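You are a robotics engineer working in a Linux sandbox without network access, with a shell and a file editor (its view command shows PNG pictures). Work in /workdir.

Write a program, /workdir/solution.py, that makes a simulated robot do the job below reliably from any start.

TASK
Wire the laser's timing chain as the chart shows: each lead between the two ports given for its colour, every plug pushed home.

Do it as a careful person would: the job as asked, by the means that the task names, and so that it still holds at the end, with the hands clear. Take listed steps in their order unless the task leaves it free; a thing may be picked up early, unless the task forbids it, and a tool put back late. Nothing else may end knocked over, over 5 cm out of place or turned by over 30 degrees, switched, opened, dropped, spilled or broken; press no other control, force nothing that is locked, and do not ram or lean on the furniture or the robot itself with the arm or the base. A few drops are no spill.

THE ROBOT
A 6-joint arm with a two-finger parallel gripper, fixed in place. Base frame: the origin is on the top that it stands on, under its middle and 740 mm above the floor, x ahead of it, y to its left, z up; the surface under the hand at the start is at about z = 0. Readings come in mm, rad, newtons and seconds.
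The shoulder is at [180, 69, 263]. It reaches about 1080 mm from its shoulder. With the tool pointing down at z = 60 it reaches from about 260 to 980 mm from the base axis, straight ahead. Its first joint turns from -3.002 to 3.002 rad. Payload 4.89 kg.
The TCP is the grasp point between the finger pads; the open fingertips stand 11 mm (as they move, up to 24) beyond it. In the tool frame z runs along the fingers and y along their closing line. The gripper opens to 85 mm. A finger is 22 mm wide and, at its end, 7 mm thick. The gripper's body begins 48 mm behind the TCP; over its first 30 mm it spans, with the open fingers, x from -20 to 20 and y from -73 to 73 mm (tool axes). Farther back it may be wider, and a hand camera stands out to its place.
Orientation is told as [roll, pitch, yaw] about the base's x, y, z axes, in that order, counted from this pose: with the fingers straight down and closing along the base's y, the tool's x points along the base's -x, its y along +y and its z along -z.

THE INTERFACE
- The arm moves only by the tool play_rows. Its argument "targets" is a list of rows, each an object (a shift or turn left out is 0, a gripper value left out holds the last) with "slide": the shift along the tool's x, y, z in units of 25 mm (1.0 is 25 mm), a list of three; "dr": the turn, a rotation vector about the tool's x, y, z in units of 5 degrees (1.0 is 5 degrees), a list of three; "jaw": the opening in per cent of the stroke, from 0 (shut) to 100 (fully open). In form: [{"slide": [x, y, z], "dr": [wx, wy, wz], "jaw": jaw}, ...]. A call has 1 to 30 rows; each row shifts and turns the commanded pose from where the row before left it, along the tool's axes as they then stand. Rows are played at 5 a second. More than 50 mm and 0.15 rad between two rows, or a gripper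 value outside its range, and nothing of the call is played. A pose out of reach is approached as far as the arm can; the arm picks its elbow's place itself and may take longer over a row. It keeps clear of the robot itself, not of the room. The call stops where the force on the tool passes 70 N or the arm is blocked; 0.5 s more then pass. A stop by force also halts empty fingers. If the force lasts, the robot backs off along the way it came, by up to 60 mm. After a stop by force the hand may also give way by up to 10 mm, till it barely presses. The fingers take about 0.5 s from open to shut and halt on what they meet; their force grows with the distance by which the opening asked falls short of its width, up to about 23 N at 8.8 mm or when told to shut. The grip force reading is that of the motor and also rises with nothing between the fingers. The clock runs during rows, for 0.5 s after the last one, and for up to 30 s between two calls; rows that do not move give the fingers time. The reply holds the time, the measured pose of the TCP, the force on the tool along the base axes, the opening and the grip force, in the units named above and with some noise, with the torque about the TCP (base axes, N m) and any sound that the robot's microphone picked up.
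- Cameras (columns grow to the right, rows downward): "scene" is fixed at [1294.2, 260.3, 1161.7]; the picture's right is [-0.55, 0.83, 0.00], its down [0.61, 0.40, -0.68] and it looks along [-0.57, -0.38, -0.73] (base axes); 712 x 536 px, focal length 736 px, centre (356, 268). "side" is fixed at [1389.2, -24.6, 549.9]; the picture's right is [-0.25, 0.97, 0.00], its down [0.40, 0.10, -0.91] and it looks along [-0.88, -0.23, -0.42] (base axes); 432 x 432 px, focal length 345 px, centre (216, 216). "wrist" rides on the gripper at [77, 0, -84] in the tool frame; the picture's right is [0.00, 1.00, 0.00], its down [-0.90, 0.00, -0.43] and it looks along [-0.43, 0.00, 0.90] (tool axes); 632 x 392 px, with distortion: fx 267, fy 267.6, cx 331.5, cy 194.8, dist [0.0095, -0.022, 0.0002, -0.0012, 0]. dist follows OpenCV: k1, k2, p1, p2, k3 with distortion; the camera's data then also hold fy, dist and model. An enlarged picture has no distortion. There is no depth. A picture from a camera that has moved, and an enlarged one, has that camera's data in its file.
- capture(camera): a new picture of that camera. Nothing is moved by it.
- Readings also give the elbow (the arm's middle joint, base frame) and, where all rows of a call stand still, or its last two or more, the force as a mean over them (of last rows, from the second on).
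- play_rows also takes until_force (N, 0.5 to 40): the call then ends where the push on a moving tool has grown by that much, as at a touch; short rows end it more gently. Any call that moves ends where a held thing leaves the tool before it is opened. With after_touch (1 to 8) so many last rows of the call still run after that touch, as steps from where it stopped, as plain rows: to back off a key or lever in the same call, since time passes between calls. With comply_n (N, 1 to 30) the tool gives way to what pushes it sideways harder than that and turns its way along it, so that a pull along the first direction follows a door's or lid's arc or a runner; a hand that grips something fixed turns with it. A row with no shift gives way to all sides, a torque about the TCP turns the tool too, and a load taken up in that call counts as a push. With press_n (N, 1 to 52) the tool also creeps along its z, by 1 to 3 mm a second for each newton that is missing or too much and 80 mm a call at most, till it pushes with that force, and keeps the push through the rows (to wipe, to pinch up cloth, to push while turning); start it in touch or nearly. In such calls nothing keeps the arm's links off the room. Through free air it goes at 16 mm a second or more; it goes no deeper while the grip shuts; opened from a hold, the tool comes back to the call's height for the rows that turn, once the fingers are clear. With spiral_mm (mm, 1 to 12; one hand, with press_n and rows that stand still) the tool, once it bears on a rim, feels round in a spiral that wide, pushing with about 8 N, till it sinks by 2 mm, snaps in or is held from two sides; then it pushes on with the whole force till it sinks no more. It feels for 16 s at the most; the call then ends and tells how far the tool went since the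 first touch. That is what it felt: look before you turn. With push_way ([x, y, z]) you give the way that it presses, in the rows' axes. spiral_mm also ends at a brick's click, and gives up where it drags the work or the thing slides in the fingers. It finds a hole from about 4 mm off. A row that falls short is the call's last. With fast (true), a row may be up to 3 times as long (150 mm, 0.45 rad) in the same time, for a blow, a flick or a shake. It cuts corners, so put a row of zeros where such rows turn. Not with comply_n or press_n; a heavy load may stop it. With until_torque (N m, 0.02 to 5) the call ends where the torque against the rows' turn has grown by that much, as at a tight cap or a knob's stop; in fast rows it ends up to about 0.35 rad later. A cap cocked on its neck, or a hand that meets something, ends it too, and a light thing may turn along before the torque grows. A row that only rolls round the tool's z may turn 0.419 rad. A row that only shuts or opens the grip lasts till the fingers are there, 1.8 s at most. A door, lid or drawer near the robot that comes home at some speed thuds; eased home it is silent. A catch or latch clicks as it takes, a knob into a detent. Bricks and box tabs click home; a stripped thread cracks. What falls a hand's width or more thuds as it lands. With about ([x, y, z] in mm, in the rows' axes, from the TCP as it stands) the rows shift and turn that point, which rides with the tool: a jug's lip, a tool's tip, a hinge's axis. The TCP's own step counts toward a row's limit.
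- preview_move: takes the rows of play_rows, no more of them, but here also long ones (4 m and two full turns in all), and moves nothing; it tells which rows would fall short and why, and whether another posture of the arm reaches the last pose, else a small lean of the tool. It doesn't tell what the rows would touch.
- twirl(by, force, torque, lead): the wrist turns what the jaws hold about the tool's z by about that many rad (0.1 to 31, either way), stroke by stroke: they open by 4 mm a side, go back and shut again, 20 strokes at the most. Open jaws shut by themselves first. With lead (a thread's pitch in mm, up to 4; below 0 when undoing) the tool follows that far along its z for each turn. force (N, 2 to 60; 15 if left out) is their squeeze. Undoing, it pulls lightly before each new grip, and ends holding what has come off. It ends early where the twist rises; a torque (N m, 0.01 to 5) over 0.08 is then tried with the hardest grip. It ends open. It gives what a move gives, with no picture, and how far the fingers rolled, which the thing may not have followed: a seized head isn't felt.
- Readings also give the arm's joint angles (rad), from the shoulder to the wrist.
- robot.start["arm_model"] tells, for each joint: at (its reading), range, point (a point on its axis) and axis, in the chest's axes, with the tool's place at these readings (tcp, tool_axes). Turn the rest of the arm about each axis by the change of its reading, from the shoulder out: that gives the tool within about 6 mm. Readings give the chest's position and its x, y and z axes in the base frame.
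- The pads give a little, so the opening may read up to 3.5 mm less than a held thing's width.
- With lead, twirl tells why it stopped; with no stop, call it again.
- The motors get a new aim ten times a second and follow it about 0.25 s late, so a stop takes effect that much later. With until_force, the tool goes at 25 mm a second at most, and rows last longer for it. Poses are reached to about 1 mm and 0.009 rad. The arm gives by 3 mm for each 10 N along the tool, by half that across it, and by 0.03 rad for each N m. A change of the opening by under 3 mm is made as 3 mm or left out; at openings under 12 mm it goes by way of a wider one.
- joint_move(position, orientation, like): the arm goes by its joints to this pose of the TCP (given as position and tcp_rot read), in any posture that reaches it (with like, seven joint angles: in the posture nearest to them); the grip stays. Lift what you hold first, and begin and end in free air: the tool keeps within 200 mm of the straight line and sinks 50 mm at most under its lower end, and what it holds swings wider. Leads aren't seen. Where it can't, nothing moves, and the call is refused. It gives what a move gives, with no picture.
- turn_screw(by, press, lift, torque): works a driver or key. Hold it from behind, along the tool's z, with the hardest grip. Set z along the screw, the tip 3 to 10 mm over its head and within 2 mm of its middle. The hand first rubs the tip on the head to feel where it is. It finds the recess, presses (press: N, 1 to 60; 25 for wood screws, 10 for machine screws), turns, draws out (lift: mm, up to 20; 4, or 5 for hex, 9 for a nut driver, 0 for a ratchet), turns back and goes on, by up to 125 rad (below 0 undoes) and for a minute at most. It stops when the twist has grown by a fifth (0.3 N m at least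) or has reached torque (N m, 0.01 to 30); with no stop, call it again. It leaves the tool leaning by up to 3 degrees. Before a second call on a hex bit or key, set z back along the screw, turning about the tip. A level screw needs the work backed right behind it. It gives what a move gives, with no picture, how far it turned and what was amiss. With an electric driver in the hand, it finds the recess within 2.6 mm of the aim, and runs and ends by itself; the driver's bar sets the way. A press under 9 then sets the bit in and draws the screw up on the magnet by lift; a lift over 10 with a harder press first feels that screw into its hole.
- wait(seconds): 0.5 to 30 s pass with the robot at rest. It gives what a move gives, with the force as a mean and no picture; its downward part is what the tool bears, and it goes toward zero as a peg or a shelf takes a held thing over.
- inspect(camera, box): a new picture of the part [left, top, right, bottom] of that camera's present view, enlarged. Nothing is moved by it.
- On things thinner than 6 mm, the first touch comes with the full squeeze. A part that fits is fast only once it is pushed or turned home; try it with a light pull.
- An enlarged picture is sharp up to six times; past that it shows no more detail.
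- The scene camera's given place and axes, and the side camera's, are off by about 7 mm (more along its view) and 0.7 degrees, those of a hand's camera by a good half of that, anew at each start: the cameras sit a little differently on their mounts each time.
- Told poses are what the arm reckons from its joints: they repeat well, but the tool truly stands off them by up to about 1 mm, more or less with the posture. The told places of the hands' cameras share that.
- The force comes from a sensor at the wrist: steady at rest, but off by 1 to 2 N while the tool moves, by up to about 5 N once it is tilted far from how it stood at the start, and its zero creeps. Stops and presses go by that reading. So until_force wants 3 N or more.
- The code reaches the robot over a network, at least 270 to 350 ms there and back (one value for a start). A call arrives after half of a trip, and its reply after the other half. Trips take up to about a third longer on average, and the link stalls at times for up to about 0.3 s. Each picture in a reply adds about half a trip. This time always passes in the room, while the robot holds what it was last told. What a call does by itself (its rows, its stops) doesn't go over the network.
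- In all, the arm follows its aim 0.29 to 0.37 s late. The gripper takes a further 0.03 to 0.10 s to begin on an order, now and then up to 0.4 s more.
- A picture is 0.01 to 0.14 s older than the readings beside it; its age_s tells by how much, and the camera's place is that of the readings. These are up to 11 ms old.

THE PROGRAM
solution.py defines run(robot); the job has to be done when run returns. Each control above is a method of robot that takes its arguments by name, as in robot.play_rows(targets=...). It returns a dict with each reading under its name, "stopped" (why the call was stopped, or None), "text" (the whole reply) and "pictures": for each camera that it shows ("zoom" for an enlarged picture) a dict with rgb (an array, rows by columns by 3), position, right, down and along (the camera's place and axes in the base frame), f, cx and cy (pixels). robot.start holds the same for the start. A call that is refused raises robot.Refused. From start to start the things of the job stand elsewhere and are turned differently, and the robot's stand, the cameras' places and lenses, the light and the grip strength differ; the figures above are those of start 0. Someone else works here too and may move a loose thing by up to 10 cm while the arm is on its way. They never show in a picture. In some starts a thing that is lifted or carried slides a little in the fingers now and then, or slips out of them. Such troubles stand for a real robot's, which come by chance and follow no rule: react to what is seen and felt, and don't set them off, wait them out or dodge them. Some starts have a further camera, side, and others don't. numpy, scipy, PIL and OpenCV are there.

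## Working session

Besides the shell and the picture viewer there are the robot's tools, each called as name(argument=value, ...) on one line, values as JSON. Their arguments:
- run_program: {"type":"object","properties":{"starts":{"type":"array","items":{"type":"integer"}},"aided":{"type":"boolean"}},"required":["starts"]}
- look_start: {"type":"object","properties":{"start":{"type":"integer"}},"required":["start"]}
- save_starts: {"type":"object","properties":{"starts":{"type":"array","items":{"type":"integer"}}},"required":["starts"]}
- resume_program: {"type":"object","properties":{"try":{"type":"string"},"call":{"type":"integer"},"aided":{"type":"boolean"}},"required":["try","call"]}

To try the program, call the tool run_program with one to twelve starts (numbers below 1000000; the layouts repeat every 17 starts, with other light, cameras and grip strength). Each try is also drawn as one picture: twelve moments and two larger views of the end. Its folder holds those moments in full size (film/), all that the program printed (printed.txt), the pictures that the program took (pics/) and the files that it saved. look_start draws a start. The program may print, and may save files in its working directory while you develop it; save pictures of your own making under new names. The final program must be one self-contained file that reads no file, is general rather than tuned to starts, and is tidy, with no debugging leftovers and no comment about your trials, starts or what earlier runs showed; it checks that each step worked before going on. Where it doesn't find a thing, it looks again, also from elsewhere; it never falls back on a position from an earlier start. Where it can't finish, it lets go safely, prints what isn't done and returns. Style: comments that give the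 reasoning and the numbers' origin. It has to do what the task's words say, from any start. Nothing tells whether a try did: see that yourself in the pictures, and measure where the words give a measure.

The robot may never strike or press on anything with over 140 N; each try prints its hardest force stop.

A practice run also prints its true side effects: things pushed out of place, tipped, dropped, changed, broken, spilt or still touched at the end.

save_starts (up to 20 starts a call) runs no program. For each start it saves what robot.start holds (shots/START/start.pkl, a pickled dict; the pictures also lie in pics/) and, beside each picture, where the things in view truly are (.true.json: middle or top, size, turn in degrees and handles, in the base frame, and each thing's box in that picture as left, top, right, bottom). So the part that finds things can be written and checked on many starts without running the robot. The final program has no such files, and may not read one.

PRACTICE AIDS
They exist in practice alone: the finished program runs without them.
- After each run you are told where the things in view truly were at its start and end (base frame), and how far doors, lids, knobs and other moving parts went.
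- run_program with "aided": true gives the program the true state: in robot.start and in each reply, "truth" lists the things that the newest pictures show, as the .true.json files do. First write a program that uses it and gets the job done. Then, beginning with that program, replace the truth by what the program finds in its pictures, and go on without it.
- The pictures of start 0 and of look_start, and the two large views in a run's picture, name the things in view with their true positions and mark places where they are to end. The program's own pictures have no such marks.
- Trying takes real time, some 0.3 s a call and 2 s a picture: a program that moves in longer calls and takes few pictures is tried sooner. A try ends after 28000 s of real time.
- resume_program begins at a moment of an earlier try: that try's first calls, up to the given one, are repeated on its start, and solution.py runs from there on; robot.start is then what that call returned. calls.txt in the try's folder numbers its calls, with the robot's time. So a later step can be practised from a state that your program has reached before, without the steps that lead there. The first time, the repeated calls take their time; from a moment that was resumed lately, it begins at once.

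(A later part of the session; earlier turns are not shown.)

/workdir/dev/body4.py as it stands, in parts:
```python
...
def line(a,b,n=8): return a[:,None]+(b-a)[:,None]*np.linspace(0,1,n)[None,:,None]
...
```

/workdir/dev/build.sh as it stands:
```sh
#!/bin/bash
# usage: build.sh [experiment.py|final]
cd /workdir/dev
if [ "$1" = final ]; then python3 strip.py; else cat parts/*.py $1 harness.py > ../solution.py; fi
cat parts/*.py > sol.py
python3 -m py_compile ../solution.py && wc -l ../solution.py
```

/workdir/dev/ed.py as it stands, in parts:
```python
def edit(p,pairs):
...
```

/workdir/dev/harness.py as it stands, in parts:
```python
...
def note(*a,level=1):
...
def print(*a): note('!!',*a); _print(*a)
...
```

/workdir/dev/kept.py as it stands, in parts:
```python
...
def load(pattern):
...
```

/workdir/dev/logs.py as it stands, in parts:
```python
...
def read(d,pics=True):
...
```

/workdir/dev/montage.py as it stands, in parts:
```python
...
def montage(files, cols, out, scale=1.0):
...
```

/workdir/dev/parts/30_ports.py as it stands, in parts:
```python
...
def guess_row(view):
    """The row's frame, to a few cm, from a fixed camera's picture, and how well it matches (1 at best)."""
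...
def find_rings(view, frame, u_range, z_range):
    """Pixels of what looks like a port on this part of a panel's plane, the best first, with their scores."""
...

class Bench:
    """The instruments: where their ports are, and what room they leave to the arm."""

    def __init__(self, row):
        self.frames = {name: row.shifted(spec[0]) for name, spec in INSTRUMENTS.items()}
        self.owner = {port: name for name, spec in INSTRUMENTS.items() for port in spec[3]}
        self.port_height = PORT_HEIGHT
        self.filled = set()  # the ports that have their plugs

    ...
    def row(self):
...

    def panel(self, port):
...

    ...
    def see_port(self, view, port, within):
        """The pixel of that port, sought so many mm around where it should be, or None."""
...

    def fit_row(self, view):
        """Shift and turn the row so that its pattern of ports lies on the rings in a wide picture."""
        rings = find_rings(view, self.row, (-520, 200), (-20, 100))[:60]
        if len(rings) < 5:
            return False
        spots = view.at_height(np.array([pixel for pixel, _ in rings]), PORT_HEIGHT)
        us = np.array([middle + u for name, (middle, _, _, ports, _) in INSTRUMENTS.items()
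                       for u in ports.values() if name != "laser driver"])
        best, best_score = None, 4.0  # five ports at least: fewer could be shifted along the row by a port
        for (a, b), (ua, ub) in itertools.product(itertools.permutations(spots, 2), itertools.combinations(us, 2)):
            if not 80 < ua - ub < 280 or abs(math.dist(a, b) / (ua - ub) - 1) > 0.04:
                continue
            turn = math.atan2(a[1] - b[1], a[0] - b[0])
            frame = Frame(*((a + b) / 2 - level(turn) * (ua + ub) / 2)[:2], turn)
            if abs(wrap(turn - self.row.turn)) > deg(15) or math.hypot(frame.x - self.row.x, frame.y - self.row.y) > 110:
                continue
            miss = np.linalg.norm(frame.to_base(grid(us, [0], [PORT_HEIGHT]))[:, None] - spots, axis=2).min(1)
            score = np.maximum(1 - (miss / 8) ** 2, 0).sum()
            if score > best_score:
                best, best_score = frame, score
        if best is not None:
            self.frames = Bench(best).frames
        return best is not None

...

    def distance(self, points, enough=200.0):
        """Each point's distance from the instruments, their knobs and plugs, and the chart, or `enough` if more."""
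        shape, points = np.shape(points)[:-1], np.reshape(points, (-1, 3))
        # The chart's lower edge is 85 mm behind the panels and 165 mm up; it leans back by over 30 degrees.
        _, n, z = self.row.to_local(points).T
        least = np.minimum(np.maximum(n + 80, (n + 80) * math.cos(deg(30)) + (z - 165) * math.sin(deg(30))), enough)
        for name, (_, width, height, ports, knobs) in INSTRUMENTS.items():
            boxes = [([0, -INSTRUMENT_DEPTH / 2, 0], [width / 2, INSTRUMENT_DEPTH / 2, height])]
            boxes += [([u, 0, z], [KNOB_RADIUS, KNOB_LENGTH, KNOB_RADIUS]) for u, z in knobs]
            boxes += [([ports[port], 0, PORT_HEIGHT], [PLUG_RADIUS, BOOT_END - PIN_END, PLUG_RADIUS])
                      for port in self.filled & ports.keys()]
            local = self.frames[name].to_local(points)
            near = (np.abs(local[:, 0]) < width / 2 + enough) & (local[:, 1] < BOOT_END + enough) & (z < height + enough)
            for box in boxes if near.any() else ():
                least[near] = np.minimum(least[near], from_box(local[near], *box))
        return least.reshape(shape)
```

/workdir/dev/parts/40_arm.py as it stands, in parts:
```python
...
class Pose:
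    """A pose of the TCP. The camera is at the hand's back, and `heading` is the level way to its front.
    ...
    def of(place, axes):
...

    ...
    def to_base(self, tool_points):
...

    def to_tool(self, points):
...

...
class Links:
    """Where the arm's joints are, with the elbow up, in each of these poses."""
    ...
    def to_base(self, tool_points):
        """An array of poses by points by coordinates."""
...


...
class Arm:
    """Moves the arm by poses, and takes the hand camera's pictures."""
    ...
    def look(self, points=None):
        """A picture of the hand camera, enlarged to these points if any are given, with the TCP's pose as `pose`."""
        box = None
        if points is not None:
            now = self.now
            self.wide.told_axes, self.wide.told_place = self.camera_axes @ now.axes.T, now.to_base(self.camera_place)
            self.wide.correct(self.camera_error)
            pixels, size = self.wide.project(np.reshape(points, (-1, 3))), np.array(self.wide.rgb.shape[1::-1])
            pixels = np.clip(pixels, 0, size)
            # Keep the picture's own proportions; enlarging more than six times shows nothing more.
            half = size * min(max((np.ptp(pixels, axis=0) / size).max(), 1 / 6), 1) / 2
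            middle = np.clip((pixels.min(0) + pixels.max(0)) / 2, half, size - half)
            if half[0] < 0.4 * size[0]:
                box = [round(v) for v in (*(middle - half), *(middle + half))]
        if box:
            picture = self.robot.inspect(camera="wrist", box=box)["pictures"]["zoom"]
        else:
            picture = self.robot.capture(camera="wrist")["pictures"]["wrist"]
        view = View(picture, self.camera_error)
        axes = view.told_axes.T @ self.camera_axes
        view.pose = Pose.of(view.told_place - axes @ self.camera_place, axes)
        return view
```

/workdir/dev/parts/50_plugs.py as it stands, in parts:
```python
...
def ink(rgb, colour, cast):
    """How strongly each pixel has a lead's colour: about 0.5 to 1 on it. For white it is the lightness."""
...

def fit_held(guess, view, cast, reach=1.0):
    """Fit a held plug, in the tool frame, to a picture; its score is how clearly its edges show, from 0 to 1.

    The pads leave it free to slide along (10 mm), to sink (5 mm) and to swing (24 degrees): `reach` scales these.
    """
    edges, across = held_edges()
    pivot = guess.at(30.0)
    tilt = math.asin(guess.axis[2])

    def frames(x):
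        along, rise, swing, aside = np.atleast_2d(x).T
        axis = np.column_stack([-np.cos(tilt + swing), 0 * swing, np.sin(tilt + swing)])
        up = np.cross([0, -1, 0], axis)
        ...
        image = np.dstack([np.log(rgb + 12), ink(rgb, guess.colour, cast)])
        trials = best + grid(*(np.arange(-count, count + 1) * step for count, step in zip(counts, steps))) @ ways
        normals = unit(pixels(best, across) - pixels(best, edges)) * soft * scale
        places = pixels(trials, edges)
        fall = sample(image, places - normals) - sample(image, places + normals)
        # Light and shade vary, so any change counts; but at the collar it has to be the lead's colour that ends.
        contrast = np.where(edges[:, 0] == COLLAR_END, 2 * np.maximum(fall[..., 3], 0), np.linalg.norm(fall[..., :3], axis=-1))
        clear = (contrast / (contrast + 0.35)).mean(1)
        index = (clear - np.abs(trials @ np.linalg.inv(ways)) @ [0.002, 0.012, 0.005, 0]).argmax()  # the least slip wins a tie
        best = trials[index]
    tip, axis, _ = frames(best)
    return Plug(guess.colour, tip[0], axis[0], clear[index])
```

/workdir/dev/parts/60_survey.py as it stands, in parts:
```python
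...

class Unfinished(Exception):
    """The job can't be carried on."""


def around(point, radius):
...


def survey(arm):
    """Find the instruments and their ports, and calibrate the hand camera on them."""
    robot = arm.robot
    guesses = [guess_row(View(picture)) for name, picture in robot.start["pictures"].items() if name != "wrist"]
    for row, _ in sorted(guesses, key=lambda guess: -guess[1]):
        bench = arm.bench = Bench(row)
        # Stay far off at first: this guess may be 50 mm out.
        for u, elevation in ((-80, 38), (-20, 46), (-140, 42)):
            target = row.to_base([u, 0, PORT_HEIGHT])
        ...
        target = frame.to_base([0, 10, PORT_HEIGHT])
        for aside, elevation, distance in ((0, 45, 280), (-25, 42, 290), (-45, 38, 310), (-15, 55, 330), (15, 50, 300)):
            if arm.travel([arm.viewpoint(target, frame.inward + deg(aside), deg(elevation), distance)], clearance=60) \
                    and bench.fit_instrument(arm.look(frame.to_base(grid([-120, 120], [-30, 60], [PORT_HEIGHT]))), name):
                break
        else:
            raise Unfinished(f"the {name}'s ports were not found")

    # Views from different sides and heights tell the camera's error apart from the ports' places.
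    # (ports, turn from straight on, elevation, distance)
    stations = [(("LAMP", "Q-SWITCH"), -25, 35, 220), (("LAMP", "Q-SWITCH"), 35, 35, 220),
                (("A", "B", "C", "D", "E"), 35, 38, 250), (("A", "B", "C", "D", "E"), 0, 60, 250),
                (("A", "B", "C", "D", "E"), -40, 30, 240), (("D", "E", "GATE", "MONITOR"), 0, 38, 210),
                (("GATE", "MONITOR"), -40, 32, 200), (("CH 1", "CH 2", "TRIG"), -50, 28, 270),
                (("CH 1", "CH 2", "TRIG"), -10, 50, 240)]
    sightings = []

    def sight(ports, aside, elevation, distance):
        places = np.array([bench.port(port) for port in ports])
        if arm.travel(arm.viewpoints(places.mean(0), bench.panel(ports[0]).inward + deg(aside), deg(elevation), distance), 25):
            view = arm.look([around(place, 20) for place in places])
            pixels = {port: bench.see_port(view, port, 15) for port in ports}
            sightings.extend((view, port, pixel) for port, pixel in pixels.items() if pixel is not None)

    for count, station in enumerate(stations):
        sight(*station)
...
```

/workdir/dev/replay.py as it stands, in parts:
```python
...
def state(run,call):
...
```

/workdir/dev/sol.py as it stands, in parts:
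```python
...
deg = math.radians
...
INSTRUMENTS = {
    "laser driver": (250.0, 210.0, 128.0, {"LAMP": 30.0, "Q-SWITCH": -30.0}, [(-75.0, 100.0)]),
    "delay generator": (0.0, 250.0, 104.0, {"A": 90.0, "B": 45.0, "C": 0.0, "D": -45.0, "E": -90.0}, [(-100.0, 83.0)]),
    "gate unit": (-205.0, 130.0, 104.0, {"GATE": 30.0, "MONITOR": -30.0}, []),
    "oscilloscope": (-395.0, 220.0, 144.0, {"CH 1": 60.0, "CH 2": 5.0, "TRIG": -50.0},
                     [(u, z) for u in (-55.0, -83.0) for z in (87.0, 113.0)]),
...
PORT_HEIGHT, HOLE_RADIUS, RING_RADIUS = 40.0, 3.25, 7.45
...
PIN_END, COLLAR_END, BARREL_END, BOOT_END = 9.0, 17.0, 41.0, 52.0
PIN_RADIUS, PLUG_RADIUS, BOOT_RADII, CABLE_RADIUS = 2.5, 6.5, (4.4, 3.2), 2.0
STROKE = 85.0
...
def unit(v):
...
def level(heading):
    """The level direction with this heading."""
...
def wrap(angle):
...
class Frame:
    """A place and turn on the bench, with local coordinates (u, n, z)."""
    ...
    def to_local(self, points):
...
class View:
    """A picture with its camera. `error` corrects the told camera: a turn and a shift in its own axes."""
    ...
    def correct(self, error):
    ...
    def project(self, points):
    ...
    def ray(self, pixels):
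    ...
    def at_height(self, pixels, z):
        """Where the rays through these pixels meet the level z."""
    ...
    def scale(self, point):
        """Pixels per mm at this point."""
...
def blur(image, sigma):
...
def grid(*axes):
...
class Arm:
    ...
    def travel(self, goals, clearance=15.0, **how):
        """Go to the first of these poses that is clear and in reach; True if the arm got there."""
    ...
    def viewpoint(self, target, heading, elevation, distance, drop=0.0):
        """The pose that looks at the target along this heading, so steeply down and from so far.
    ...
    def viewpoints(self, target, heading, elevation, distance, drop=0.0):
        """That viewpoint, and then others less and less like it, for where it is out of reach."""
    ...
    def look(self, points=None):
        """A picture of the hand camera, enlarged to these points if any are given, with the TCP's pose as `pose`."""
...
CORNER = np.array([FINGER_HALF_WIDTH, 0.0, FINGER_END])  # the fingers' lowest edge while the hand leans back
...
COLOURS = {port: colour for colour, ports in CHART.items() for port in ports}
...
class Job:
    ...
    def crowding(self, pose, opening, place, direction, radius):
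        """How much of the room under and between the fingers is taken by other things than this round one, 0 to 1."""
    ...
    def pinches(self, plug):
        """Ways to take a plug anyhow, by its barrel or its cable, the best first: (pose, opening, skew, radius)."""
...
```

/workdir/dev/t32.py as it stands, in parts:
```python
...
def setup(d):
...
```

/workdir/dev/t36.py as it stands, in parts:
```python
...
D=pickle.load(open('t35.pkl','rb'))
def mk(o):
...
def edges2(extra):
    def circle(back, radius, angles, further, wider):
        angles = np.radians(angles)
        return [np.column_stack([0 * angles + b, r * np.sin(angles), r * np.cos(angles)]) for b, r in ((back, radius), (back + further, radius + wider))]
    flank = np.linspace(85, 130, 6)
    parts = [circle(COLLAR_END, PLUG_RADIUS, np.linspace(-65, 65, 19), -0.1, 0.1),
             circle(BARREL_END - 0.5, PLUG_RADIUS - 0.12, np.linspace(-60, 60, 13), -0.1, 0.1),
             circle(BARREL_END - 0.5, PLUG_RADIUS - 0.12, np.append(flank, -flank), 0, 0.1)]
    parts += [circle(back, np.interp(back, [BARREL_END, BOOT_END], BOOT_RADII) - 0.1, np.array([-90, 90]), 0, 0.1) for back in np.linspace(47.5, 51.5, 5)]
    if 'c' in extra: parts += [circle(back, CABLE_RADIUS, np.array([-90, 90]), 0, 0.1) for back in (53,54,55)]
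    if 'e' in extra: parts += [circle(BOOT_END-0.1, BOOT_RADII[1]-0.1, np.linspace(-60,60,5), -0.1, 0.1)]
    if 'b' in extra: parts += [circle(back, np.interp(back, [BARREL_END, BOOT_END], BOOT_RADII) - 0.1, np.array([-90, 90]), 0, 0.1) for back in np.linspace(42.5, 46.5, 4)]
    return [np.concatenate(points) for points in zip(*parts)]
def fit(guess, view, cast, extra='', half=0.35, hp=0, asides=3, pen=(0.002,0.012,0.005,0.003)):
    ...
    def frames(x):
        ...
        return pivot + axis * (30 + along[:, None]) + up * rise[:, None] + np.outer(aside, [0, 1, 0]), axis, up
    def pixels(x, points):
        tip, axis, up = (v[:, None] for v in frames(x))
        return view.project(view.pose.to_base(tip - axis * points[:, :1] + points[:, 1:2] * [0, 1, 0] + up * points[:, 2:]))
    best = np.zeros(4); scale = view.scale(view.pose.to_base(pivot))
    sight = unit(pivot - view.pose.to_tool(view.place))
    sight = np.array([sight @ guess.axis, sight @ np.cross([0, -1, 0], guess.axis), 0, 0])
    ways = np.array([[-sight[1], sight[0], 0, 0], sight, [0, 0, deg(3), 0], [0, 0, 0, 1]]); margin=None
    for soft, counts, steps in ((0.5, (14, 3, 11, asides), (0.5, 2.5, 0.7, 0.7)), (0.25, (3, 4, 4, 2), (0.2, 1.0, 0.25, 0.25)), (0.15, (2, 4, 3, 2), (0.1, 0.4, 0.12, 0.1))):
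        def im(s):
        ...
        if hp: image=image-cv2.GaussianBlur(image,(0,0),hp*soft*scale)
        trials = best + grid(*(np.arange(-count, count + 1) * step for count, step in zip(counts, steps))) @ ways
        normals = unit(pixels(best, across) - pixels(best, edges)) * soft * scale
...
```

View /workdir/dev/m1.png

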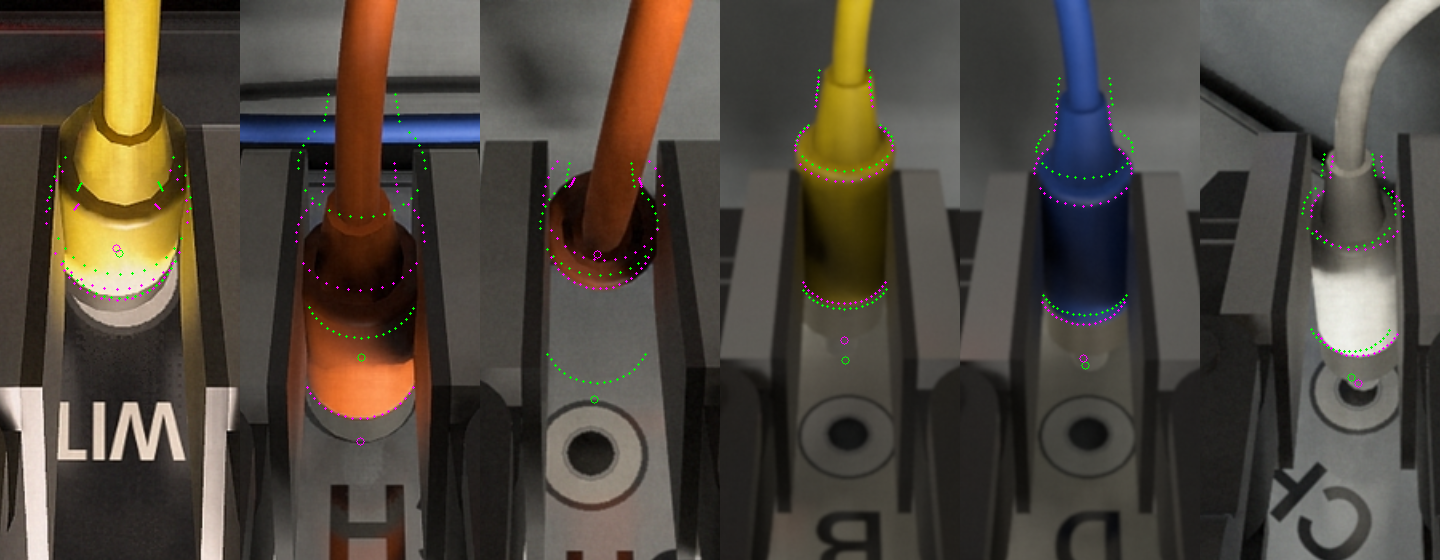

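```bash
cd /workdir/dev; cat > e1.py <<'E'
from ed import edit
edit('parts/50_plugs.py',[
("""              for back in np.linspace(47.5, 51.5, 5)]
""","""              for back in np.linspace(47.5, 51.5, 5)]
    parts += [circle(BOOT_END + further, CABLE_RADIUS, np.array([-90, 90]), 0, 0.1) for further in (1, 2, 3)]
"""),
("def fit_held(guess, view, cast, reach=1.0):","def fit_held(guess, view, cast):"),
("""    The pads leave it free to slide along (10 mm), to sink (5 mm) and to swing (24 degrees): `reach` scales these.
""","""    The pads leave it free to slide along (10 mm), to sink (5 mm) and to swing (24 degrees). Aside it only seems to move,
    by the error that is left in the camera's place.
"""),
(("    for soft, counts, steps in ((0.5,","        trials = best"),
"""    for soft, counts, steps in ((0.5, (14, 3, 11, 3), (0.5, 2.5, 0.7, 0.7)), (0.25, (3, 4, 4, 2), (0.2, 1.0, 0.25, 0.25)),
                                (0.15, (2, 4, 3, 2), (0.1, 0.4, 0.12, 0.1))):
        rgb = blur(view.rgb, soft * scale)
        image = np.dstack([np.log(rgb + 12), ink(rgb, guess.colour, cast)])
        if soft == 0.5:  # the wide search takes sharp edges only: the hand's shadow on the barrel is a strong but soft one
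            image = 3 * (image - blur(image, 1.5 * soft * scale))
"""),
("@ [0.002, 0.012, 0.005, 0]).argmax()  # the least slip wins a tie","@ [0.002, 0.012, 0.008, 0.003]).argmax()  # the least slip wins"),
])
E
cat ed.py; python3 e1.py; grep -n -A12 "for soft, counts" parts/50_plugs.py; ./build.sh empty.py
cat > t39.py <<'E'
from t36 import *
def one2(i):
    v,p=mk(D[i]); f=fit_held(p,v,D[i]['cast']); d=(f.tip-p.tip)@np.array([p.axis,[0,1,0],np.cross([0,-1,0],p.axis)]).T
    return [*d,math.degrees(math.asin(f.axis[2])-math.asin(p.axis[2])),f.score]
with Pool(2) as P: r=np.array(P.map(one2,range(len(D))))
ok=np.array([o['ok'] for o in D]); e=r[:,:4]-np.array([o['old'][:4] for o in D]); print('rms',np.sqrt((e[ok]**2).mean(0)),np.abs(e[ok]).max(0),'scores',np.percentile(r[ok,4],[0,1,10,50]))
for o,x,y in zip(D,r,e):
    if 'start39' not in o['run'] and (np.abs(y[:3]).max()>1.8 or x[4]<0.4): print(o['run'],o['call'],o['p']['colour'],o['old'][:5],x.round(2),o['nxt'])
I=[i for i,o in enumerate(D) if 'start39' in o['run']]; print(r[I].min(0),r[I].max(0))
E
OMP_NUM_THREADS=1 python3 t39.py
```

```text
def edit(p,pairs):
    s=open(p).read()
    for a,b in pairs:
        if isinstance(a,tuple):
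            i=s.index(a[0]); j=s.index(a[1],i); s=s[:i]+b+s[j:]
        else:
            assert s.count(a)==1,(s.count(a),a); s=s.replace(a,b)
    open(p,'w').write(s)
284:    for soft, counts, steps in ((0.5, (14, 3, 11, 3), (0.5, 2.5, 0.7, 0.7)), (0.25, (3, 4, 4, 2), (0.2, 1.0, 0.25, 0.25)),
285-                                (0.15, (2, 4, 3, 2), (0.1, 0.4, 0.12, 0.1))):
286-        rgb = blur(view.rgb, soft * scale)
287-        image = np.dstack([np.log(rgb + 12), ink(rgb, guess.colour, cast)])
288-        if soft == 0.5:  # the wide search takes sharp edges only: the hand's shadow on the barrel is a strong but soft one
289-            image = 3 * (image - blur(image, 1.5 * soft * scale))
290-        trials = best + grid(*(np.arange(-count, count + 1) * step for count, step in zip(counts, steps))) @ ways
291-        normals = unit(pixels(best, across) - pixels(best, edges)) * soft * scale
292-        places = pixels(trials, edges)
293-        fall = sample(image, places - normals) - sample(image, places + normals)
294-        # Light and shade vary, so any change counts; but at the collar it has to be the lead's colour that ends.
295-        contrast = np.where(edges[:, 0] == COLLAR_END, 2 * np.maximum(fall[..., 3], 0), np.linalg.norm(fall[..., :3], axis=-1))
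296-        clear = (contrast / (contrast + 0.35)).mean(1)
1904 ../solution.py
rms [0.35 0.06 0.2  0.29] [2.85 0.2  1.29 2.1 ] scores [0.38 0.42 0.5  0.59]
023_start2 112 blue [3.0, 0.6, -2.0, -0.8, 0.59] [ 0.66  0.7  -0.77  0.    0.56] held [ 0.3
023_start2 172 blue [5.1, 0.0, -2.4, -1.1, 0.58] [ 1.36  0.   -0.86  0.03  0.52] push False
023_start2 201 blue [4.4, 0.1, -2.3, -0.0, 0.56] [ 0.1   0.   -0.62  1.5   0.52] push False
023_start2 289 blue [3.6, 0.8, -1.8, -1.5, 0.6] [ 0.69  0.95 -0.4  -0.03  0.57] held [-0. 
023_start2 350 blue [4.7, -0.1, -3.0, -0.1, 0.57] [ 1.85 -0.1  -1.71  0.99  0.54] push True 
023_start2 556 white [-0.2, 0.8, -9.7, 23.1, 0.46] [-0.02  0.7  -1.48  1.74  0.52] !! white l
023_start2 641 green [2.3, 0.8, -0.1, -2.8, 0.6] [ 0.27  0.85  0.8  -2.1   0.57] push True 
024_start0 150 blue [2.1, -0.6, -0.9, 0.0, 0.55] [ 0.17 -0.7   0.04  0.39  0.52] push True 
025_start10 74 yellow [3.8, -0.2, 0.5, -0.8, 0.55] [0.95 0.1  1.38 0.72 0.53] held [ 0.7
025_start10 134 blue [5.6, -0.2, 2.4, 2.5, 0.56] [ 2.89 -0.25  3.2   3.21  0.53] held [ 0.7
025_start11 254 yellow [0.9, -0.2, -3.4, 11.3, 0.44] [ 0.13 -0.5   0.88 -0.96  0.42] held [-1.7
025_start11 256 yellow [-1.7, 0.0, -6.9, 17.5, 0.43] [ 0.06  0.15 -1.89  5.1   0.35] push False
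025_start11 274 yellow [-1.0, 0.2, -13.6, 12.9, 0.35] [-0.57  0.    1.84  8.16  0.26] !! yellow 
025_start14 190 white [6.0, -0.2, -1.3, 1.4, 0.56] [ 3.55 -0.25  0.23  2.49  0.5 ] held [0. 0
025_start16 76 blue [2.2, -0.2, -0.2, -0.8, 0.53] [ 0.37 -0.1   0.14  0.87  0.51] push True 
027_start176 219 orange [2.1, 0.9, 12.1, -11.0, 0.35] [ 3.38 -0.15  9.77 -5.82  0.38] !! orange 
027_start180 425 white [0.5, 0.4, -0.6, 2.1, 0.41] [ 0.46  0.4  -0.59  2.1   0.39] push True 
030_start361 351 white [0.3, 0.8, -0.6, 1.7, 0.39] [ 0.34  0.85 -0.54  1.71  0.38] push True 
034_start7 173 blue [1.0, 0.0, 1.8, 0.2, 0.42] [1.05 0.   1.81 0.24 0.38] push True 
035_start58 201 blue [0.2, -1.4, -0.9, 2.4, 0.4] [ 0.33 -1.5  -0.46  1.59  0.4 ] push False
035_start58 209 blue [-0.0, 0.0, 0.3, -0.5, 0.4] [-0.    0.    0.38 -0.72  0.4 ] push False
035_start58 324 white [1.8, -1.0, -10.6, 24.2, 0.43] [ 0.56 -1.15 -0.59  1.11  0.51] held [ 0.8
035_start58 326 white [0.8, 0.2, -4.9, 14.7, 0.41] [ -2.33  -0.1    8.47 -24.72   0.46] push False
035_start58 341 white [0.1, -0.1, -2.4, 9.1, 0.37] [ 0.39 -2.45  6.01  0.72  0.28] push False
035_start58 355 white [0.0, 0.1, -0.1, 0.0, 0.37] [-1.17 -2.1   7.68 -3.21  0.3 ] push False
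035_start58 367 white [-0.0, -0.2, 0.2, -0.4, 0.37] [-0.   -0.2   0.19 -0.36  0.35] push False
035_start58 378 white [0.2, -0.2, 2.8, -9.4, 0.35] [0.   0.   0.   0.   0.34] !! white l
035_start70 283 white [1.4, 0.0, -11.1, 25.0, 0.44] [ 0.98 -0.35 -0.92  0.39  0.54] !! white l
035_start70 382 white [1.8, 0.1, -10.4, 23.8, 0.45] [ 1.05 -0.35 -0.61  0.99  0.56] !! white l
035_start70 419 white [1.9, -0.1, -10.8, 24.6, 0.44] [ 1.32 -0.35 -1.1   1.35  0.54] !! white l
035_start70 456 white [2.2, 0.0, -10.9, 25.0, 0.44] [ 0.65 -0.35 -0.28  1.71  0.53] !! white l
035_start70 495 white [3.1, 0.1, -10.6, 24.9, 0.43] [ 0.91 -0.35  1.43 -0.96  0.53] !! white l
035_start70 534 white [1.9, 0.0, -10.6, 24.2, 0.44] [ 0.42 -0.35 -0.48  1.71  0.53] !! white l
[-0.31  0.   -2.69 -5.19  0.4 ] [1.94 2.8  3.79 5.55 0.63]
```

```bash
cd /workdir/dev; cat > e2.py <<'E'
from ed import edit
edit('parts/30_ports.py',[
(("    def fit_row(self, view):","    def distance(self"),
'''    def find_ports(self, view, name, stretch):
        """Place an instrument by its pattern of ports in a wide picture, which may be stretched by so much.

        Returns the ports' sightings as (view, port, pixel); none unless all of its ports are there.
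        """
        frame, ports = self.frames[name], INSTRUMENTS[name][3]
        us = np.array(list(ports.values()))
        rings = find_rings(view, frame, (-200, 200), (-50, 100))[:40]
        spots = np.array([view.at_height(pixel, self.port_height) for pixel, _ in rings])
        best, best_score = [], 0.0
        for a, b in itertools.permutations(spots, 2):
            turn = math.atan2(a[1] - b[1], a[0] - b[0])
            found = Frame(*((a + b) / 2 - level(turn) * (us[0] + us[-1]) / 2)[:2], turn)
            u, n, _ = frame.to_local([found.x, found.y, 0])
            # An instrument may stand well out of line.
            if abs(math.dist(a, b) / np.ptp(us) - 1) > stretch or abs(wrap(turn - frame.turn)) > deg(35) \\
                    or max(abs(u), abs(n)) > 110:
                continue
            miss = np.linalg.norm((a + np.outer(us[0] - us, b - a) / np.ptp(us))[:, None] - spots, axis=2)
            matched = [rings[index] for index in miss.argmin(1)]
            # Among equally good patterns, take the one nearest to where the instrument was thought to be.
            score = sum(score for _, score in matched) - math.hypot(u, n) / 1000
            if miss.min(1).max() < 4 and score > best_score:
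                best, best_score = [(view, port, pixel) for port, (pixel, _) in zip(ports, matched)], score
                self.frames[name] = found
        return best

    def adjust(self, sightings):
        """Fit the instruments' frames and the hand camera's error to (view, port, pixel) sightings.

        Returns that error and each sighting's miss in mm.
        """
        views = list({id(view): view for view, _, _ in sightings}.values())
        # Each instrument is counted from the row's frame, so one that isn't seen yet moves with the row.
        others = [name for name in self.frames if self.frames[name] is not self.row]
        start = np.concatenate([np.zeros(10), [PORT_HEIGHT, self.row.x, self.row.y, self.row.turn]] + [
            [*self.row.to_local([f.x, f.y, 0])[:2], f.turn - self.row.turn] for f in map(self.frames.get, others)])
        # The camera's error is told as about 0.4 degrees and 4 mm, and more along its view. The tool stands about 1 mm
        # off its told poses, as from a small error in each joint's zero; left out, that would be blamed on the camera.
        spread = np.concatenate([[deg(0.4)] * 3, [4.0, 4.0, 10.0], [deg(JS)] * 4, [0.5, 20.0, 20.0, deg(5)]]
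                                + [[15.0, 15.0, deg(5)]] * 3)

        def misses(x):
            for view in views:
                view.correct(x[:6] + x[6:10] @ view.sway)
            self.port_height, row = x[10], Frame(*x[11:14])
            self.frames["delay generator"] = row
            for name, (u, n, turn) in zip(others, x[14:].reshape(-1, 3)):
                self.frames[name] = Frame(*row.to_base([u, n, 0])[:2], row.turn + turn)
            ports = {port: self.port(port) for port in self.owner}
            return np.array([(view.project(ports[port]) - pixel) / view.scale(ports[port])
                             for view, port, pixel in sightings])

        def fit():
            x = least_squares(lambda x: np.append(misses(x).ravel() / MS, (x - start) / spread), start,
                              x_scale=spread, loss="soft_l1", f_scale=2.0).x
            return x[:6], np.linalg.norm(misses(x), axis=1)

        error, missed = fit()
        # The arm goes by its told poses, so the ports are placed once more by these alone.
        start[:6], spread[:10] = error, 1e-6
        fit()
        return error, missed

'''),
("class Bench:","JS, MS = 0.15, 0.3\nclass Bench:"),
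])
edit('parts/40_arm.py',[
("""        view.pose = Pose.of(view.told_place - axes @ self.camera_place, axes)
        return view
""","""        view.pose = Pose.of(view.told_place - axes @ self.camera_place, axes)
        view.sway = self.sway(view)
        return view

    def sway(self, view):
        \"\"\"What an error in each joint's angle, from the second to the fifth, adds to the camera's error in this view.\"\"\"
        links = Links(self, [view.pose])
        points = np.concatenate([links.shoulder, links.elbow, links.fourth, links.fifth])
        axes = np.concatenate([links.side] * 3 + [unit(links.wrist - links.fifth)])
        return np.hstack([-axes @ view.told_axes.T, np.cross(axes, view.place - points) @ view.told_axes.T])
"""),
])
E
python3 e2.py; ./build.sh empty.py; cat t31.py
cat > t40.py <<'E'
from t32 import *
import logs, sol
from multiprocessing import Pool
H=pickle.load(open('t35.pkl','rb'))
class R: start=logs.read('035_start39')[0][2]
arm=Arm(R)
def one(a):
    run,js,ms=a; sol.JS,sol.MS=js,ms; b,V=setup(D[run]); S=[]
    for w,s in V:
        axes=w.told_axes.T@arm.camera_axes; w.pose=Pose.of(w.told_place-axes@arm.camera_place,axes); w.sway=arm.sway(w); S+=[(w,p,px) for p,px in s]
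    err,m=b.adjust(S); hs=[o for o in H if o['run']==run]; o=hs[0]
    aside=2.8 if 'start39' in run else np.median([h['old'][1]+h['p']['tip'][1] for h in hs if h['ok']])
    w=View.__new__(View); w.__dict__.update(o['v']); P=Pose(**o['v']['pose']); pt=np.array([0,aside,20.]); px=w.project(P.to_base(pt)); w.correct(err)
    r=w.ray(px); q=P.to_tool(w.place+r*math.dist(w.place,P.to_base(pt)))
    return aside,q[1],b.port_height,np.sqrt((m**2).mean())
runs=[r for r in D if sum(o['run']==r and (o['ok'] or 'start39' in r) for o in H)>3]; print(len(runs))
with Pool(2) as P:
  for js,ms in ((1e-5,.3),(.15,.3),(.3,.3),(.15,.1),(.3,.1)):
    r=np.array(P.map(one,[(x,js,ms) for x in runs])); print(js,ms,'old aside rms %.2f new %.2f max %.2f'%(np.sqrt((r[:,0]**2).mean()),np.sqrt((r[:,1]**2).mean()),np.abs(r[:,1]).max()),'height',r[:,2].mean().round(2),r[:,2].std().round(2),r[:,2].min().round(1),'rms',r[:,3].mean().round(2))
E
OMP_NUM_THREADS=1 python3 t40.py
```

```text
1902 ../solution.py
"""collect survey sightings of all logged runs"""
from kept import *
import logs, os, sol
out={}
for d in sorted(glob.glob('/workdir/runs/0[23]*')):
    run=d.split('/')[-1]
    if not os.path.exists(d+'/kept.pkl') or not os.path.getsize(d+'/kept.pkl'): continue
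    try:
        with open(d+'/kept.pkl','rb') as f: tag,call,cast,p,v,frames,ph=pickle.load(f)
    except Exception: continue
    if tag!='down': continue
    b=Bench(Frame(0,0,0)); b.frames={k:Frame(**x) for k,x in frames.items()}; b.port_height=ph
    err=np.concatenate([Rotation.from_matrix(v['axes']@v['told_axes'].T).as_rotvec(),v['told_axes']@(v['place']-v['told_place'])])
    L=[e for e in logs.read(run,False)[:70] if not isinstance(e[2],str)][:call-1]; S=[]; last=None
    for n,k,r in L:
        if 'position' in r and n!='preview_move': last=r
        if n in('inspect','capture'):
            pic=list(r['pictures'].values())[0]; view=View(dict(pic,rgb=cv2.imdecode(pic['rgb'],1)),err)
            got=[(port,b.see_port(view,port,6)) for port in b.owner if view.shows(view.project(b.port(port)),12)]
            view.rgb=view.rgb[:0]; view.joints=last['joint angles']
            S.append((vars(view),[(p,px) for p,px in got if px is not None]))
    out[run]=dict(err=err,frames=frames,ph=ph,S=S)
    print(run,int(run.split('start')[1])%17,np.degrees(err[:3]),err[3:].round(1),round(ph,1),len(S),sum(len(s[1]) for s in S),np.array([frames['delay generator']['x'],frames['delay generator']['y']]).round(1))
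pickle.dump(out,open('t31.pkl','wb'))
55
1e-05 0.3 old aside rms 0.82 new 0.68 max 2.33 height 39.24 0.51 36.4 rms 0.17
0.15 0.3 old aside rms 0.82 new 0.55 max 2.45 height 39.32 0.35 38.0 rms 0.15
0.3 0.3 old aside rms 0.82 new 0.56 max 2.48 height 39.33 0.35 38.1 rms 0.15
0.15 0.1 old aside rms 0.82 new 0.55 max 2.49 height 38.88 0.48 37.0 rms 0.14
0.3 0.1 old aside rms 0.82 new 0.56 max 2.49 height 38.88 0.48 37.0 rms 0.14
```

```bash
cd /workdir/dev; cat > t41.py <<'E'
exec(open('t40.py').read().split('with Pool')[0])
with Pool(2) as P:
    a=np.array(P.map(one,[(x,1e-5,.3) for x in runs])); b=np.array(P.map(one,[(x,.2,.3) for x in runs]))
for x,p,q in zip(runs,a,b):
    if abs(p[0])>1 or abs(q[1])>0.8: print(x,int(x.split('start')[1])%17,p,q)
E
OMP_NUM_THREADS=1 python3 t41.py
```

```text
55
025_start15 15 [-1.   -0.89 39.24  0.14] [-1.   -1.19 39.21  0.12]
027_start173 3 [-1.35 -0.94 39.81  0.18] [-1.35 -0.7  39.67  0.17]
028_start354 14 [-1.3  -1.2  39.56  0.18] [-1.3  -0.5  39.34  0.15]
029_start368 11 [ 1.2   1.05 39.24  0.19] [ 1.2   0.18 39.74  0.17]
030_start395 4 [ 2.8   2.33 39.48  0.17] [ 2.8   2.47 39.75  0.13]
035_start1008 5 [ 1.4   1.21 39.37  0.22] [ 1.4   0.38 39.71  0.2 ]
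035_start39 5 [ 2.8   2.09 36.37  0.34] [ 2.8  -0.18 38.73  0.14]
035_start58 7 [-1.2  -1.03 39.3   0.2 ] [-1.2  -0.78 39.26  0.17]
035_start70 2 [-0.4  -0.74 39.38  0.18] [-0.4  -1.02 39.5   0.14]
```

```bash
cd /workdir/dev; cat > e3.py <<'E'
from ed import edit
edit('parts/30_ports.py',[("JS, MS = 0.15, 0.3\n",""),("deg(JS)","deg(0.2)"),("/ MS,","/ 0.3,")])
s=open('parts/60_survey.py').read()
i=s.index('def survey(arm):')
s=s[:i]+'''def place_instruments(arm, turn):
    """Find each instrument by its ports, to a few mm. All viewpoints are shifted round by `turn` degrees."""
    bench, row = arm.bench, arm.bench.row
    # Stay far off at first: the row may stand 50 mm from the guess, and the camera's error may stretch it by 9 per cent.
    for u, elevation in ((-80, 38), (-20, 46), (-140, 42)):
        target = row.to_base([u, 0, PORT_HEIGHT])
        goals = [arm.viewpoint(target, row.inward + deg(turn - aside), deg(elevation), 330) for aside in (0, 15, 30)]
        if arm.travel(goals, clearance=70, jaw=STROKE):
            view = arm.look(row.to_base(grid([u - 220, u + 220], [0], [0, 80])))
            if sightings := bench.find_ports(view, "delay generator", 0.09):
                break
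    else:
        raise Unfinished("the instruments were not found")
    bench.frames = Bench(bench.row).frames
    arm.camera_error, _ = bench.adjust(sightings)

    for name in ("oscilloscope", "gate unit", "laser driver"):
        frame = bench.frames[name]
        target = frame.to_base([0, 10, PORT_HEIGHT])
        for aside, elevation, distance in ((0, 45, 280), (-25, 42, 290), (-45, 38, 310), (-15, 55, 330), (15, 50, 300)):
            if arm.travel([arm.viewpoint(target, frame.inward + deg(turn + aside), deg(elevation), distance)], clearance=60) \\
                    and bench.find_ports(arm.look(frame.to_base(grid([-120, 120], [-30, 60], [PORT_HEIGHT]))), name, 0.05):
                break
        else:
            raise Unfinished(f"the {name}'s ports were not found")


def calibrate(arm, turn):
    """Measure the ports' places, and the hand camera's error with them."""
    bench, sightings = arm.bench, []

    def sight(ports, aside, elevation, distance):
        places = np.array([bench.port(port) for port in ports])
        heading = bench.panel(ports[0]).inward + deg(turn + aside)
        if arm.travel(arm.viewpoints(places.mean(0), heading, deg(elevation), distance), 25):
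            view = arm.look([around(place, 20) for place in places])
            pixels = {port: bench.see_port(view, port, 15) for port in ports}
            sightings.extend((view, port, pixel) for port, pixel in pixels.items() if pixel is not None)

    for count, station in enumerate(STATIONS):
        sight(*station)
        if count > 2 and sightings:
            arm.camera_error, _ = bench.adjust(sightings)
    if not sightings:
        raise Unfinished("no port was seen from close by")
    for aside, elevation in ((-20, 45), (10, 42), (-35, 40), (None, None)):
        arm.camera_error, misses = bench.adjust(sightings)
        good = [port for (_, port, _), miss in zip(sightings, misses) if miss < 1.5]
        unsure = [ports for _, _, _, ports, _ in INSTRUMENTS.values()
                  if sum(good.count(port) > 1 for port in ports) < 2 or not set(ports) <= set(good)]
        note("survey", np.degrees(arm.camera_error[:3]), arm.camera_error[3:].round(1), round(bench.port_height, 1), len(good), misses.max().round(1), unsure)
        if not unsure:
            return
        if aside is None:
            raise Unfinished(f"the ports {[port for ports in unsure for port in ports]} were not seen well")
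        for ports in unsure:
            sight(tuple(ports), aside, elevation, 240)


def survey(arm):
    """Find the instruments and their ports, beginning afresh from other viewpoints as long as that fails."""
    guesses = [guess_row(View(picture)) for name, picture in arm.robot.start["pictures"].items() if name != "wrist"]
    for turn, (row, _) in itertools.product((0, -12, 12), sorted(guesses, key=lambda guess: -guess[1])):
        arm.bench, arm.camera_error = Bench(row), np.zeros(6)
        try:
            place_instruments(arm, turn)
            calibrate(arm, turn)
            return arm.bench
        except Unfinished as reason:
            print(f"Looking again, as {reason}.")
    raise Unfinished("the ports were not found")

'''
s=s.replace('''class Unfinished(Exception):''','''# Views from different sides and heights tell the camera's error apart from the ports' places.
# (ports, turn from straight on, elevation, distance)
STATIONS = [(("LAMP", "Q-SWITCH"), -25, 35, 220), (("LAMP", "Q-SWITCH"), 35, 35, 220),
            (("A", "B", "C", "D", "E"), 35, 38, 250), (("A", "B", "C", "D", "E"), 0, 60, 250),
            (("A", "B", "C", "D", "E"), -40, 30, 240), (("D", "E", "GATE", "MONITOR"), 0, 38, 210),
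            (("GATE", "MONITOR"), -40, 32, 200), (("CH 1", "CH 2", "TRIG"), -50, 28, 270),
            (("CH 1", "CH 2", "TRIG"), -10, 50, 240)]


class Unfinished(Exception):''')
open('parts/60_survey.py','w').write(s)
E
python3 e3.py; ./build.sh empty.py
cat > t42.py <<'E'
"""find_ports on the first wide picture of each logged run; and whether each port was ever seen"""
from t32 import *
import logs, sol
from multiprocessing import Pool
def one(run):
    L=logs.read(run,False)[:8]; dec=lambda p:dict(p,rgb=cv2.imdecode(p['rgb'],1))
    class R: start=dict(L[0][2],pictures={k:dec(v) for k,v in L[0][2]['pictures'].items()})
    arm=Arm(R); row=max((guess_row(View(p)) for n,p in R.start['pictures'].items() if n!='wrist'),key=lambda g:g[1])[0]
    v=View(dec(list(next(r for n,k,r in L[1:] if n in('inspect','capture'))['pictures'].values())[0])); axes=v.told_axes.T@arm.camera_axes; v.pose=Pose.of(v.told_place-axes@arm.camera_place,axes); v.sway=arm.sway(v)
    b=Bench(row); S=b.find_ports(v,'delay generator',0.09)
    if not S: return run,None
    b.frames=Bench(b.row).frames; e,m=b.adjust(S)
    T=Frame(**D[run]['frames']['delay generator']) if run in D else Frame(170,-601,deg(-45))
    seen={p for _,s in D[run]['S'] for p,_ in s} if run in D else set(COLOURS)
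    return run,T.to_local([b.row.x,b.row.y,0])[:2].round(),round(math.degrees(b.row.turn-T.turn),1),round(e[5],1),round(D[run]['err'][5],1) if run in D else None,set(COLOURS)-seen
with Pool(2) as P: r=P.map(one,list(D)+['035_start55'])
for x in r:
    if x[1] is None or np.abs(x[1]).max()>9 or abs(x[2])>1.2 or x[-1] or 'start55' in x[0]: print(x)
print(len(r))
E
OMP_NUM_THREADS=1 python3 t42.py
```

```text
1921 ../solution.py
('021_start3', array([-3., 11.]), -0.3, np.float64(1.4), np.float64(9.4), set())
('023_start2', array([ -3., -10.]), -0.0, np.float64(-9.3), np.float64(-17.9), set())
('024_start3', array([-4., 11.]), -0.1, np.float64(0.5), np.float64(9.2), set())
('035_start55', array([ 3., -3.]), 0.1, np.float64(9.9), None, set())
67
```

```bash
cd /workdir/dev; cat > t43.py <<'E'
from replay import *
from montage import montage
ims=[]
for call in (422,433):
    job=state('035_start58',call); row=job.bench.row
    plug=max((p for p in job.loose if p.colour=='white'),key=lambda p:p.score); print(call,row.to_local(plug.middle).round(),len(plug.cable),[tuple(row.to_local(p)[:2].round().astype(int).tolist()) for p,_ in plug.cable])
    for pose,op,skew,r in itertools.islice(job.pinches(plug),6): 
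        pl=min(plug.cable,key=lambda c:math.dist(c[0][:2],pose.to_base(CORNER)[:2]-5*0)); print('  ',row.to_local(pose.place).round(),round(op),skew,r,round(math.degrees(pose.tilt)),round(job.crowding(pose,op,*pl,r),3))
    v=plug.view; im=v.rgb[...,::-1].copy()
    for p,_ in plug.cable: cv2.circle(im,tuple(v.project(p).round().astype(int)),1,(255,0,255),-1)
    ims.append(im)
montage(ims,2,'m1.png')
E
python3 t43.py
```

```text
costs {'TRIG': 12.5, 'CH 2': 5.0, 'MONITOR': 1.0, 'CH 1': 2.0} {'CH 2': {'TRIG'}, 'CH 1': {'TRIG', 'CH 2'}}
422 [-82.  27.   6.] 7 [(-89, 59), (-94, 68), (-99, 76), (-107, 83), (-114, 89), (-122, 95), (-130, 101)]
   [-114.   90.   27.] 38 -50 2.0 15 0.136
   [-115.   97.   27.] 38 -50 2.0 30 0.133
   [-115.   97.   27.] 38 50 2.0 30 0.159
   [-122.   95.   27.] 38 50 2.0 15 0.167
   [-123.  103.   27.] 38 -50 2.0 30 0.18
   [-130.  101.   27.] 21 25 2.0 15 0.193
costs {'TRIG': 12.5, 'CH 2': 5.0, 'MONITOR': 1.0, 'CH 1': 2.0} {'CH 2': {'TRIG'}, 'CH 1': {'TRIG', 'CH 2'}}
433 [-117.   19.    6.] 13 [(-101, 48), (-98, 57), (-97, 67), (-98, 77), (-101, 87), (-104, 96), (-108, 105), (-113, 114), (-118, 123), (-123, 131), (-129, 139), (-135, 147), (-142, 155)]
   [-118.  123.   27.] 15 0 2.0 15 0.0
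   [-122.  129.   27.] 15 0 2.0 30 0.0
   [-142.  155.   25.] 15 0 2.0 0 0.0
   [-142.  155.   27.] 15 0 2.0 15 0.0
   [-124.  127.   27.] 21 25 2.0 30 0.0
   [-118.  123.   27.] 21 25 2.0 15 0.008
```

View /workdir/dev/m1.png

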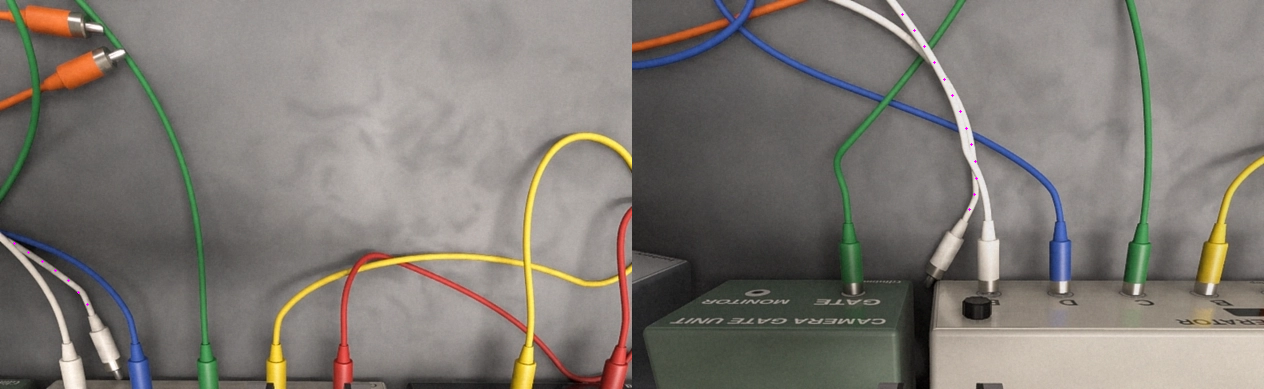

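```bash
cd /workdir/dev; python3 logs.py 035_start39 1030 1042 | cut -c1-200; awk -F'[][]' '$2>=1015 && $2<=1046' /workdir/runs/035_start39/notes.txt | cut -c1-160
```

```text
1030 play_rows 1 {} t 2342.7 [538.6, -280.7, 28.0] [0.0, -0.267, -1.751] F [1.0, -0.6, 1.4] w 12.7  {}
1031 play_rows 1 {} t 2343.9 [538.9, -281.3, 31.6] [0.0, -0.267, -1.751] F [0.1, 0.1, 0.8] w 12.7  {}
1032 play_rows 8 {'until_force': 6.0} t 2350.3 [548.1, -350.9, 58.7] [0.002, -0.351, -1.562] F [1.4, -0.1, 0.8] w 12.7  {}
1033 inspect {'camera': 'wrist', 'box': [212, 197, 441, 338]}
1034 play_rows 6 {'until_force': 6.0} t 2356.6 [547.8, -274.4, 36.8] [0.002, -0.351, -1.562] F [0.3, 0.1, 1.4] w 12.7 stopped in row 6: the force on the tool changed by as much a {'stopped in row 6': 
1035 play_rows 1 {'until_force': 6.0} t 2358.0 [547.9, -274.4, 36.5] [0.002, -0.351, -1.562] F [0.4, 0.5, 1.4] w 12.7 stopped in row 1: the force on the tool changed by as much a {'stopped in row 1': 
1036 play_rows 1 {} t 2359.0 [548.3, -274.5, 37.4] [0.002, -0.351, -1.562] F [0.9, -0.3, 2.0] w 18.9 stopped in row 1: the force on the tool passed its limit at  {'stops so far': '1, the hardest at 70
1037 play_rows 6 {} t 2361.2 [547.6, -257.2, 98.0] [0.002, -0.351, -1.562] F [1.0, -0.9, 0.7] w 18.9  {'stops so far': '1, the hardest at 70 N'}
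1038 play_rows 3 {} t 2362.8 [548.4, -380.6, 144.6] [-0.002, -0.179, -1.562] F [1.0, -0.5, 0.4] w 18.9  {'stops so far': '1, the hardest at 70 N'}
1039 inspect {'camera': 'wrist', 'box': [239, 99, 422, 212]}
1040 play_rows 5 {} t 2365.6 [558.5, -370.1, 143.5] [0.004, -0.3, -2.18] F [0.5, -0.2, 1.2] w 18.9  {'stops so far': '1, the hardest at 70 N'}
1041 inspect {'camera': 'wrist', 'box': [233, 99, 414, 211]}
[1017]   sits C [-0.8  0.1  0. ] [0.   0.09 0.   0.   0.   0.   0.  ]
[1017]   sits C [-0.9  6.1  0. ] [0.   0.09 0.   0.   0.   0.   0.  ]
[1019]   sits C [-0. -0.  0.] [0. 0. 0. 0. 0. 0. 0.]
[1019]   sits C [0. 6. 0.] [0. 0. 0. 0. 0. 0. 0.]
[1019] !! green lead to C: the plug has slid out of line in the fingers
[1023] == green C [-11. 118.] -9 0.95 
[1027]   measured [ 537.4 -286.4    5.4] -4.6 2 [0.77 0.91 1.   0.71 0.73 0.64 0.86]
[1027]   hold Hold(tilt=20, back=38, sink=5.5) 0 0
[1033]   held [ 1.4  1.1 -8.9] 22.4 0.24 12.7 29.0
[1039]   sits C [-0. -0.  0.] [0. 0. 0. 0. 0. 0. 0.]
[1039]   sits C [0. 6. 0.] [0. 0. 0. 0. 0. 0. 0.]
[1041]   sits C [-0. -0.  0.] [0. 0. 0. 0. 0. 0. 0.]
[1041]   sits C [ 0.1  7.5 -0.4] [0.   0.   0.   0.   0.15 0.   0.  ]
[1041] !! green lead to C: the plug has slid out of line in the fingers
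[1045] == green C [-15. 115.] -12 0.97 
```

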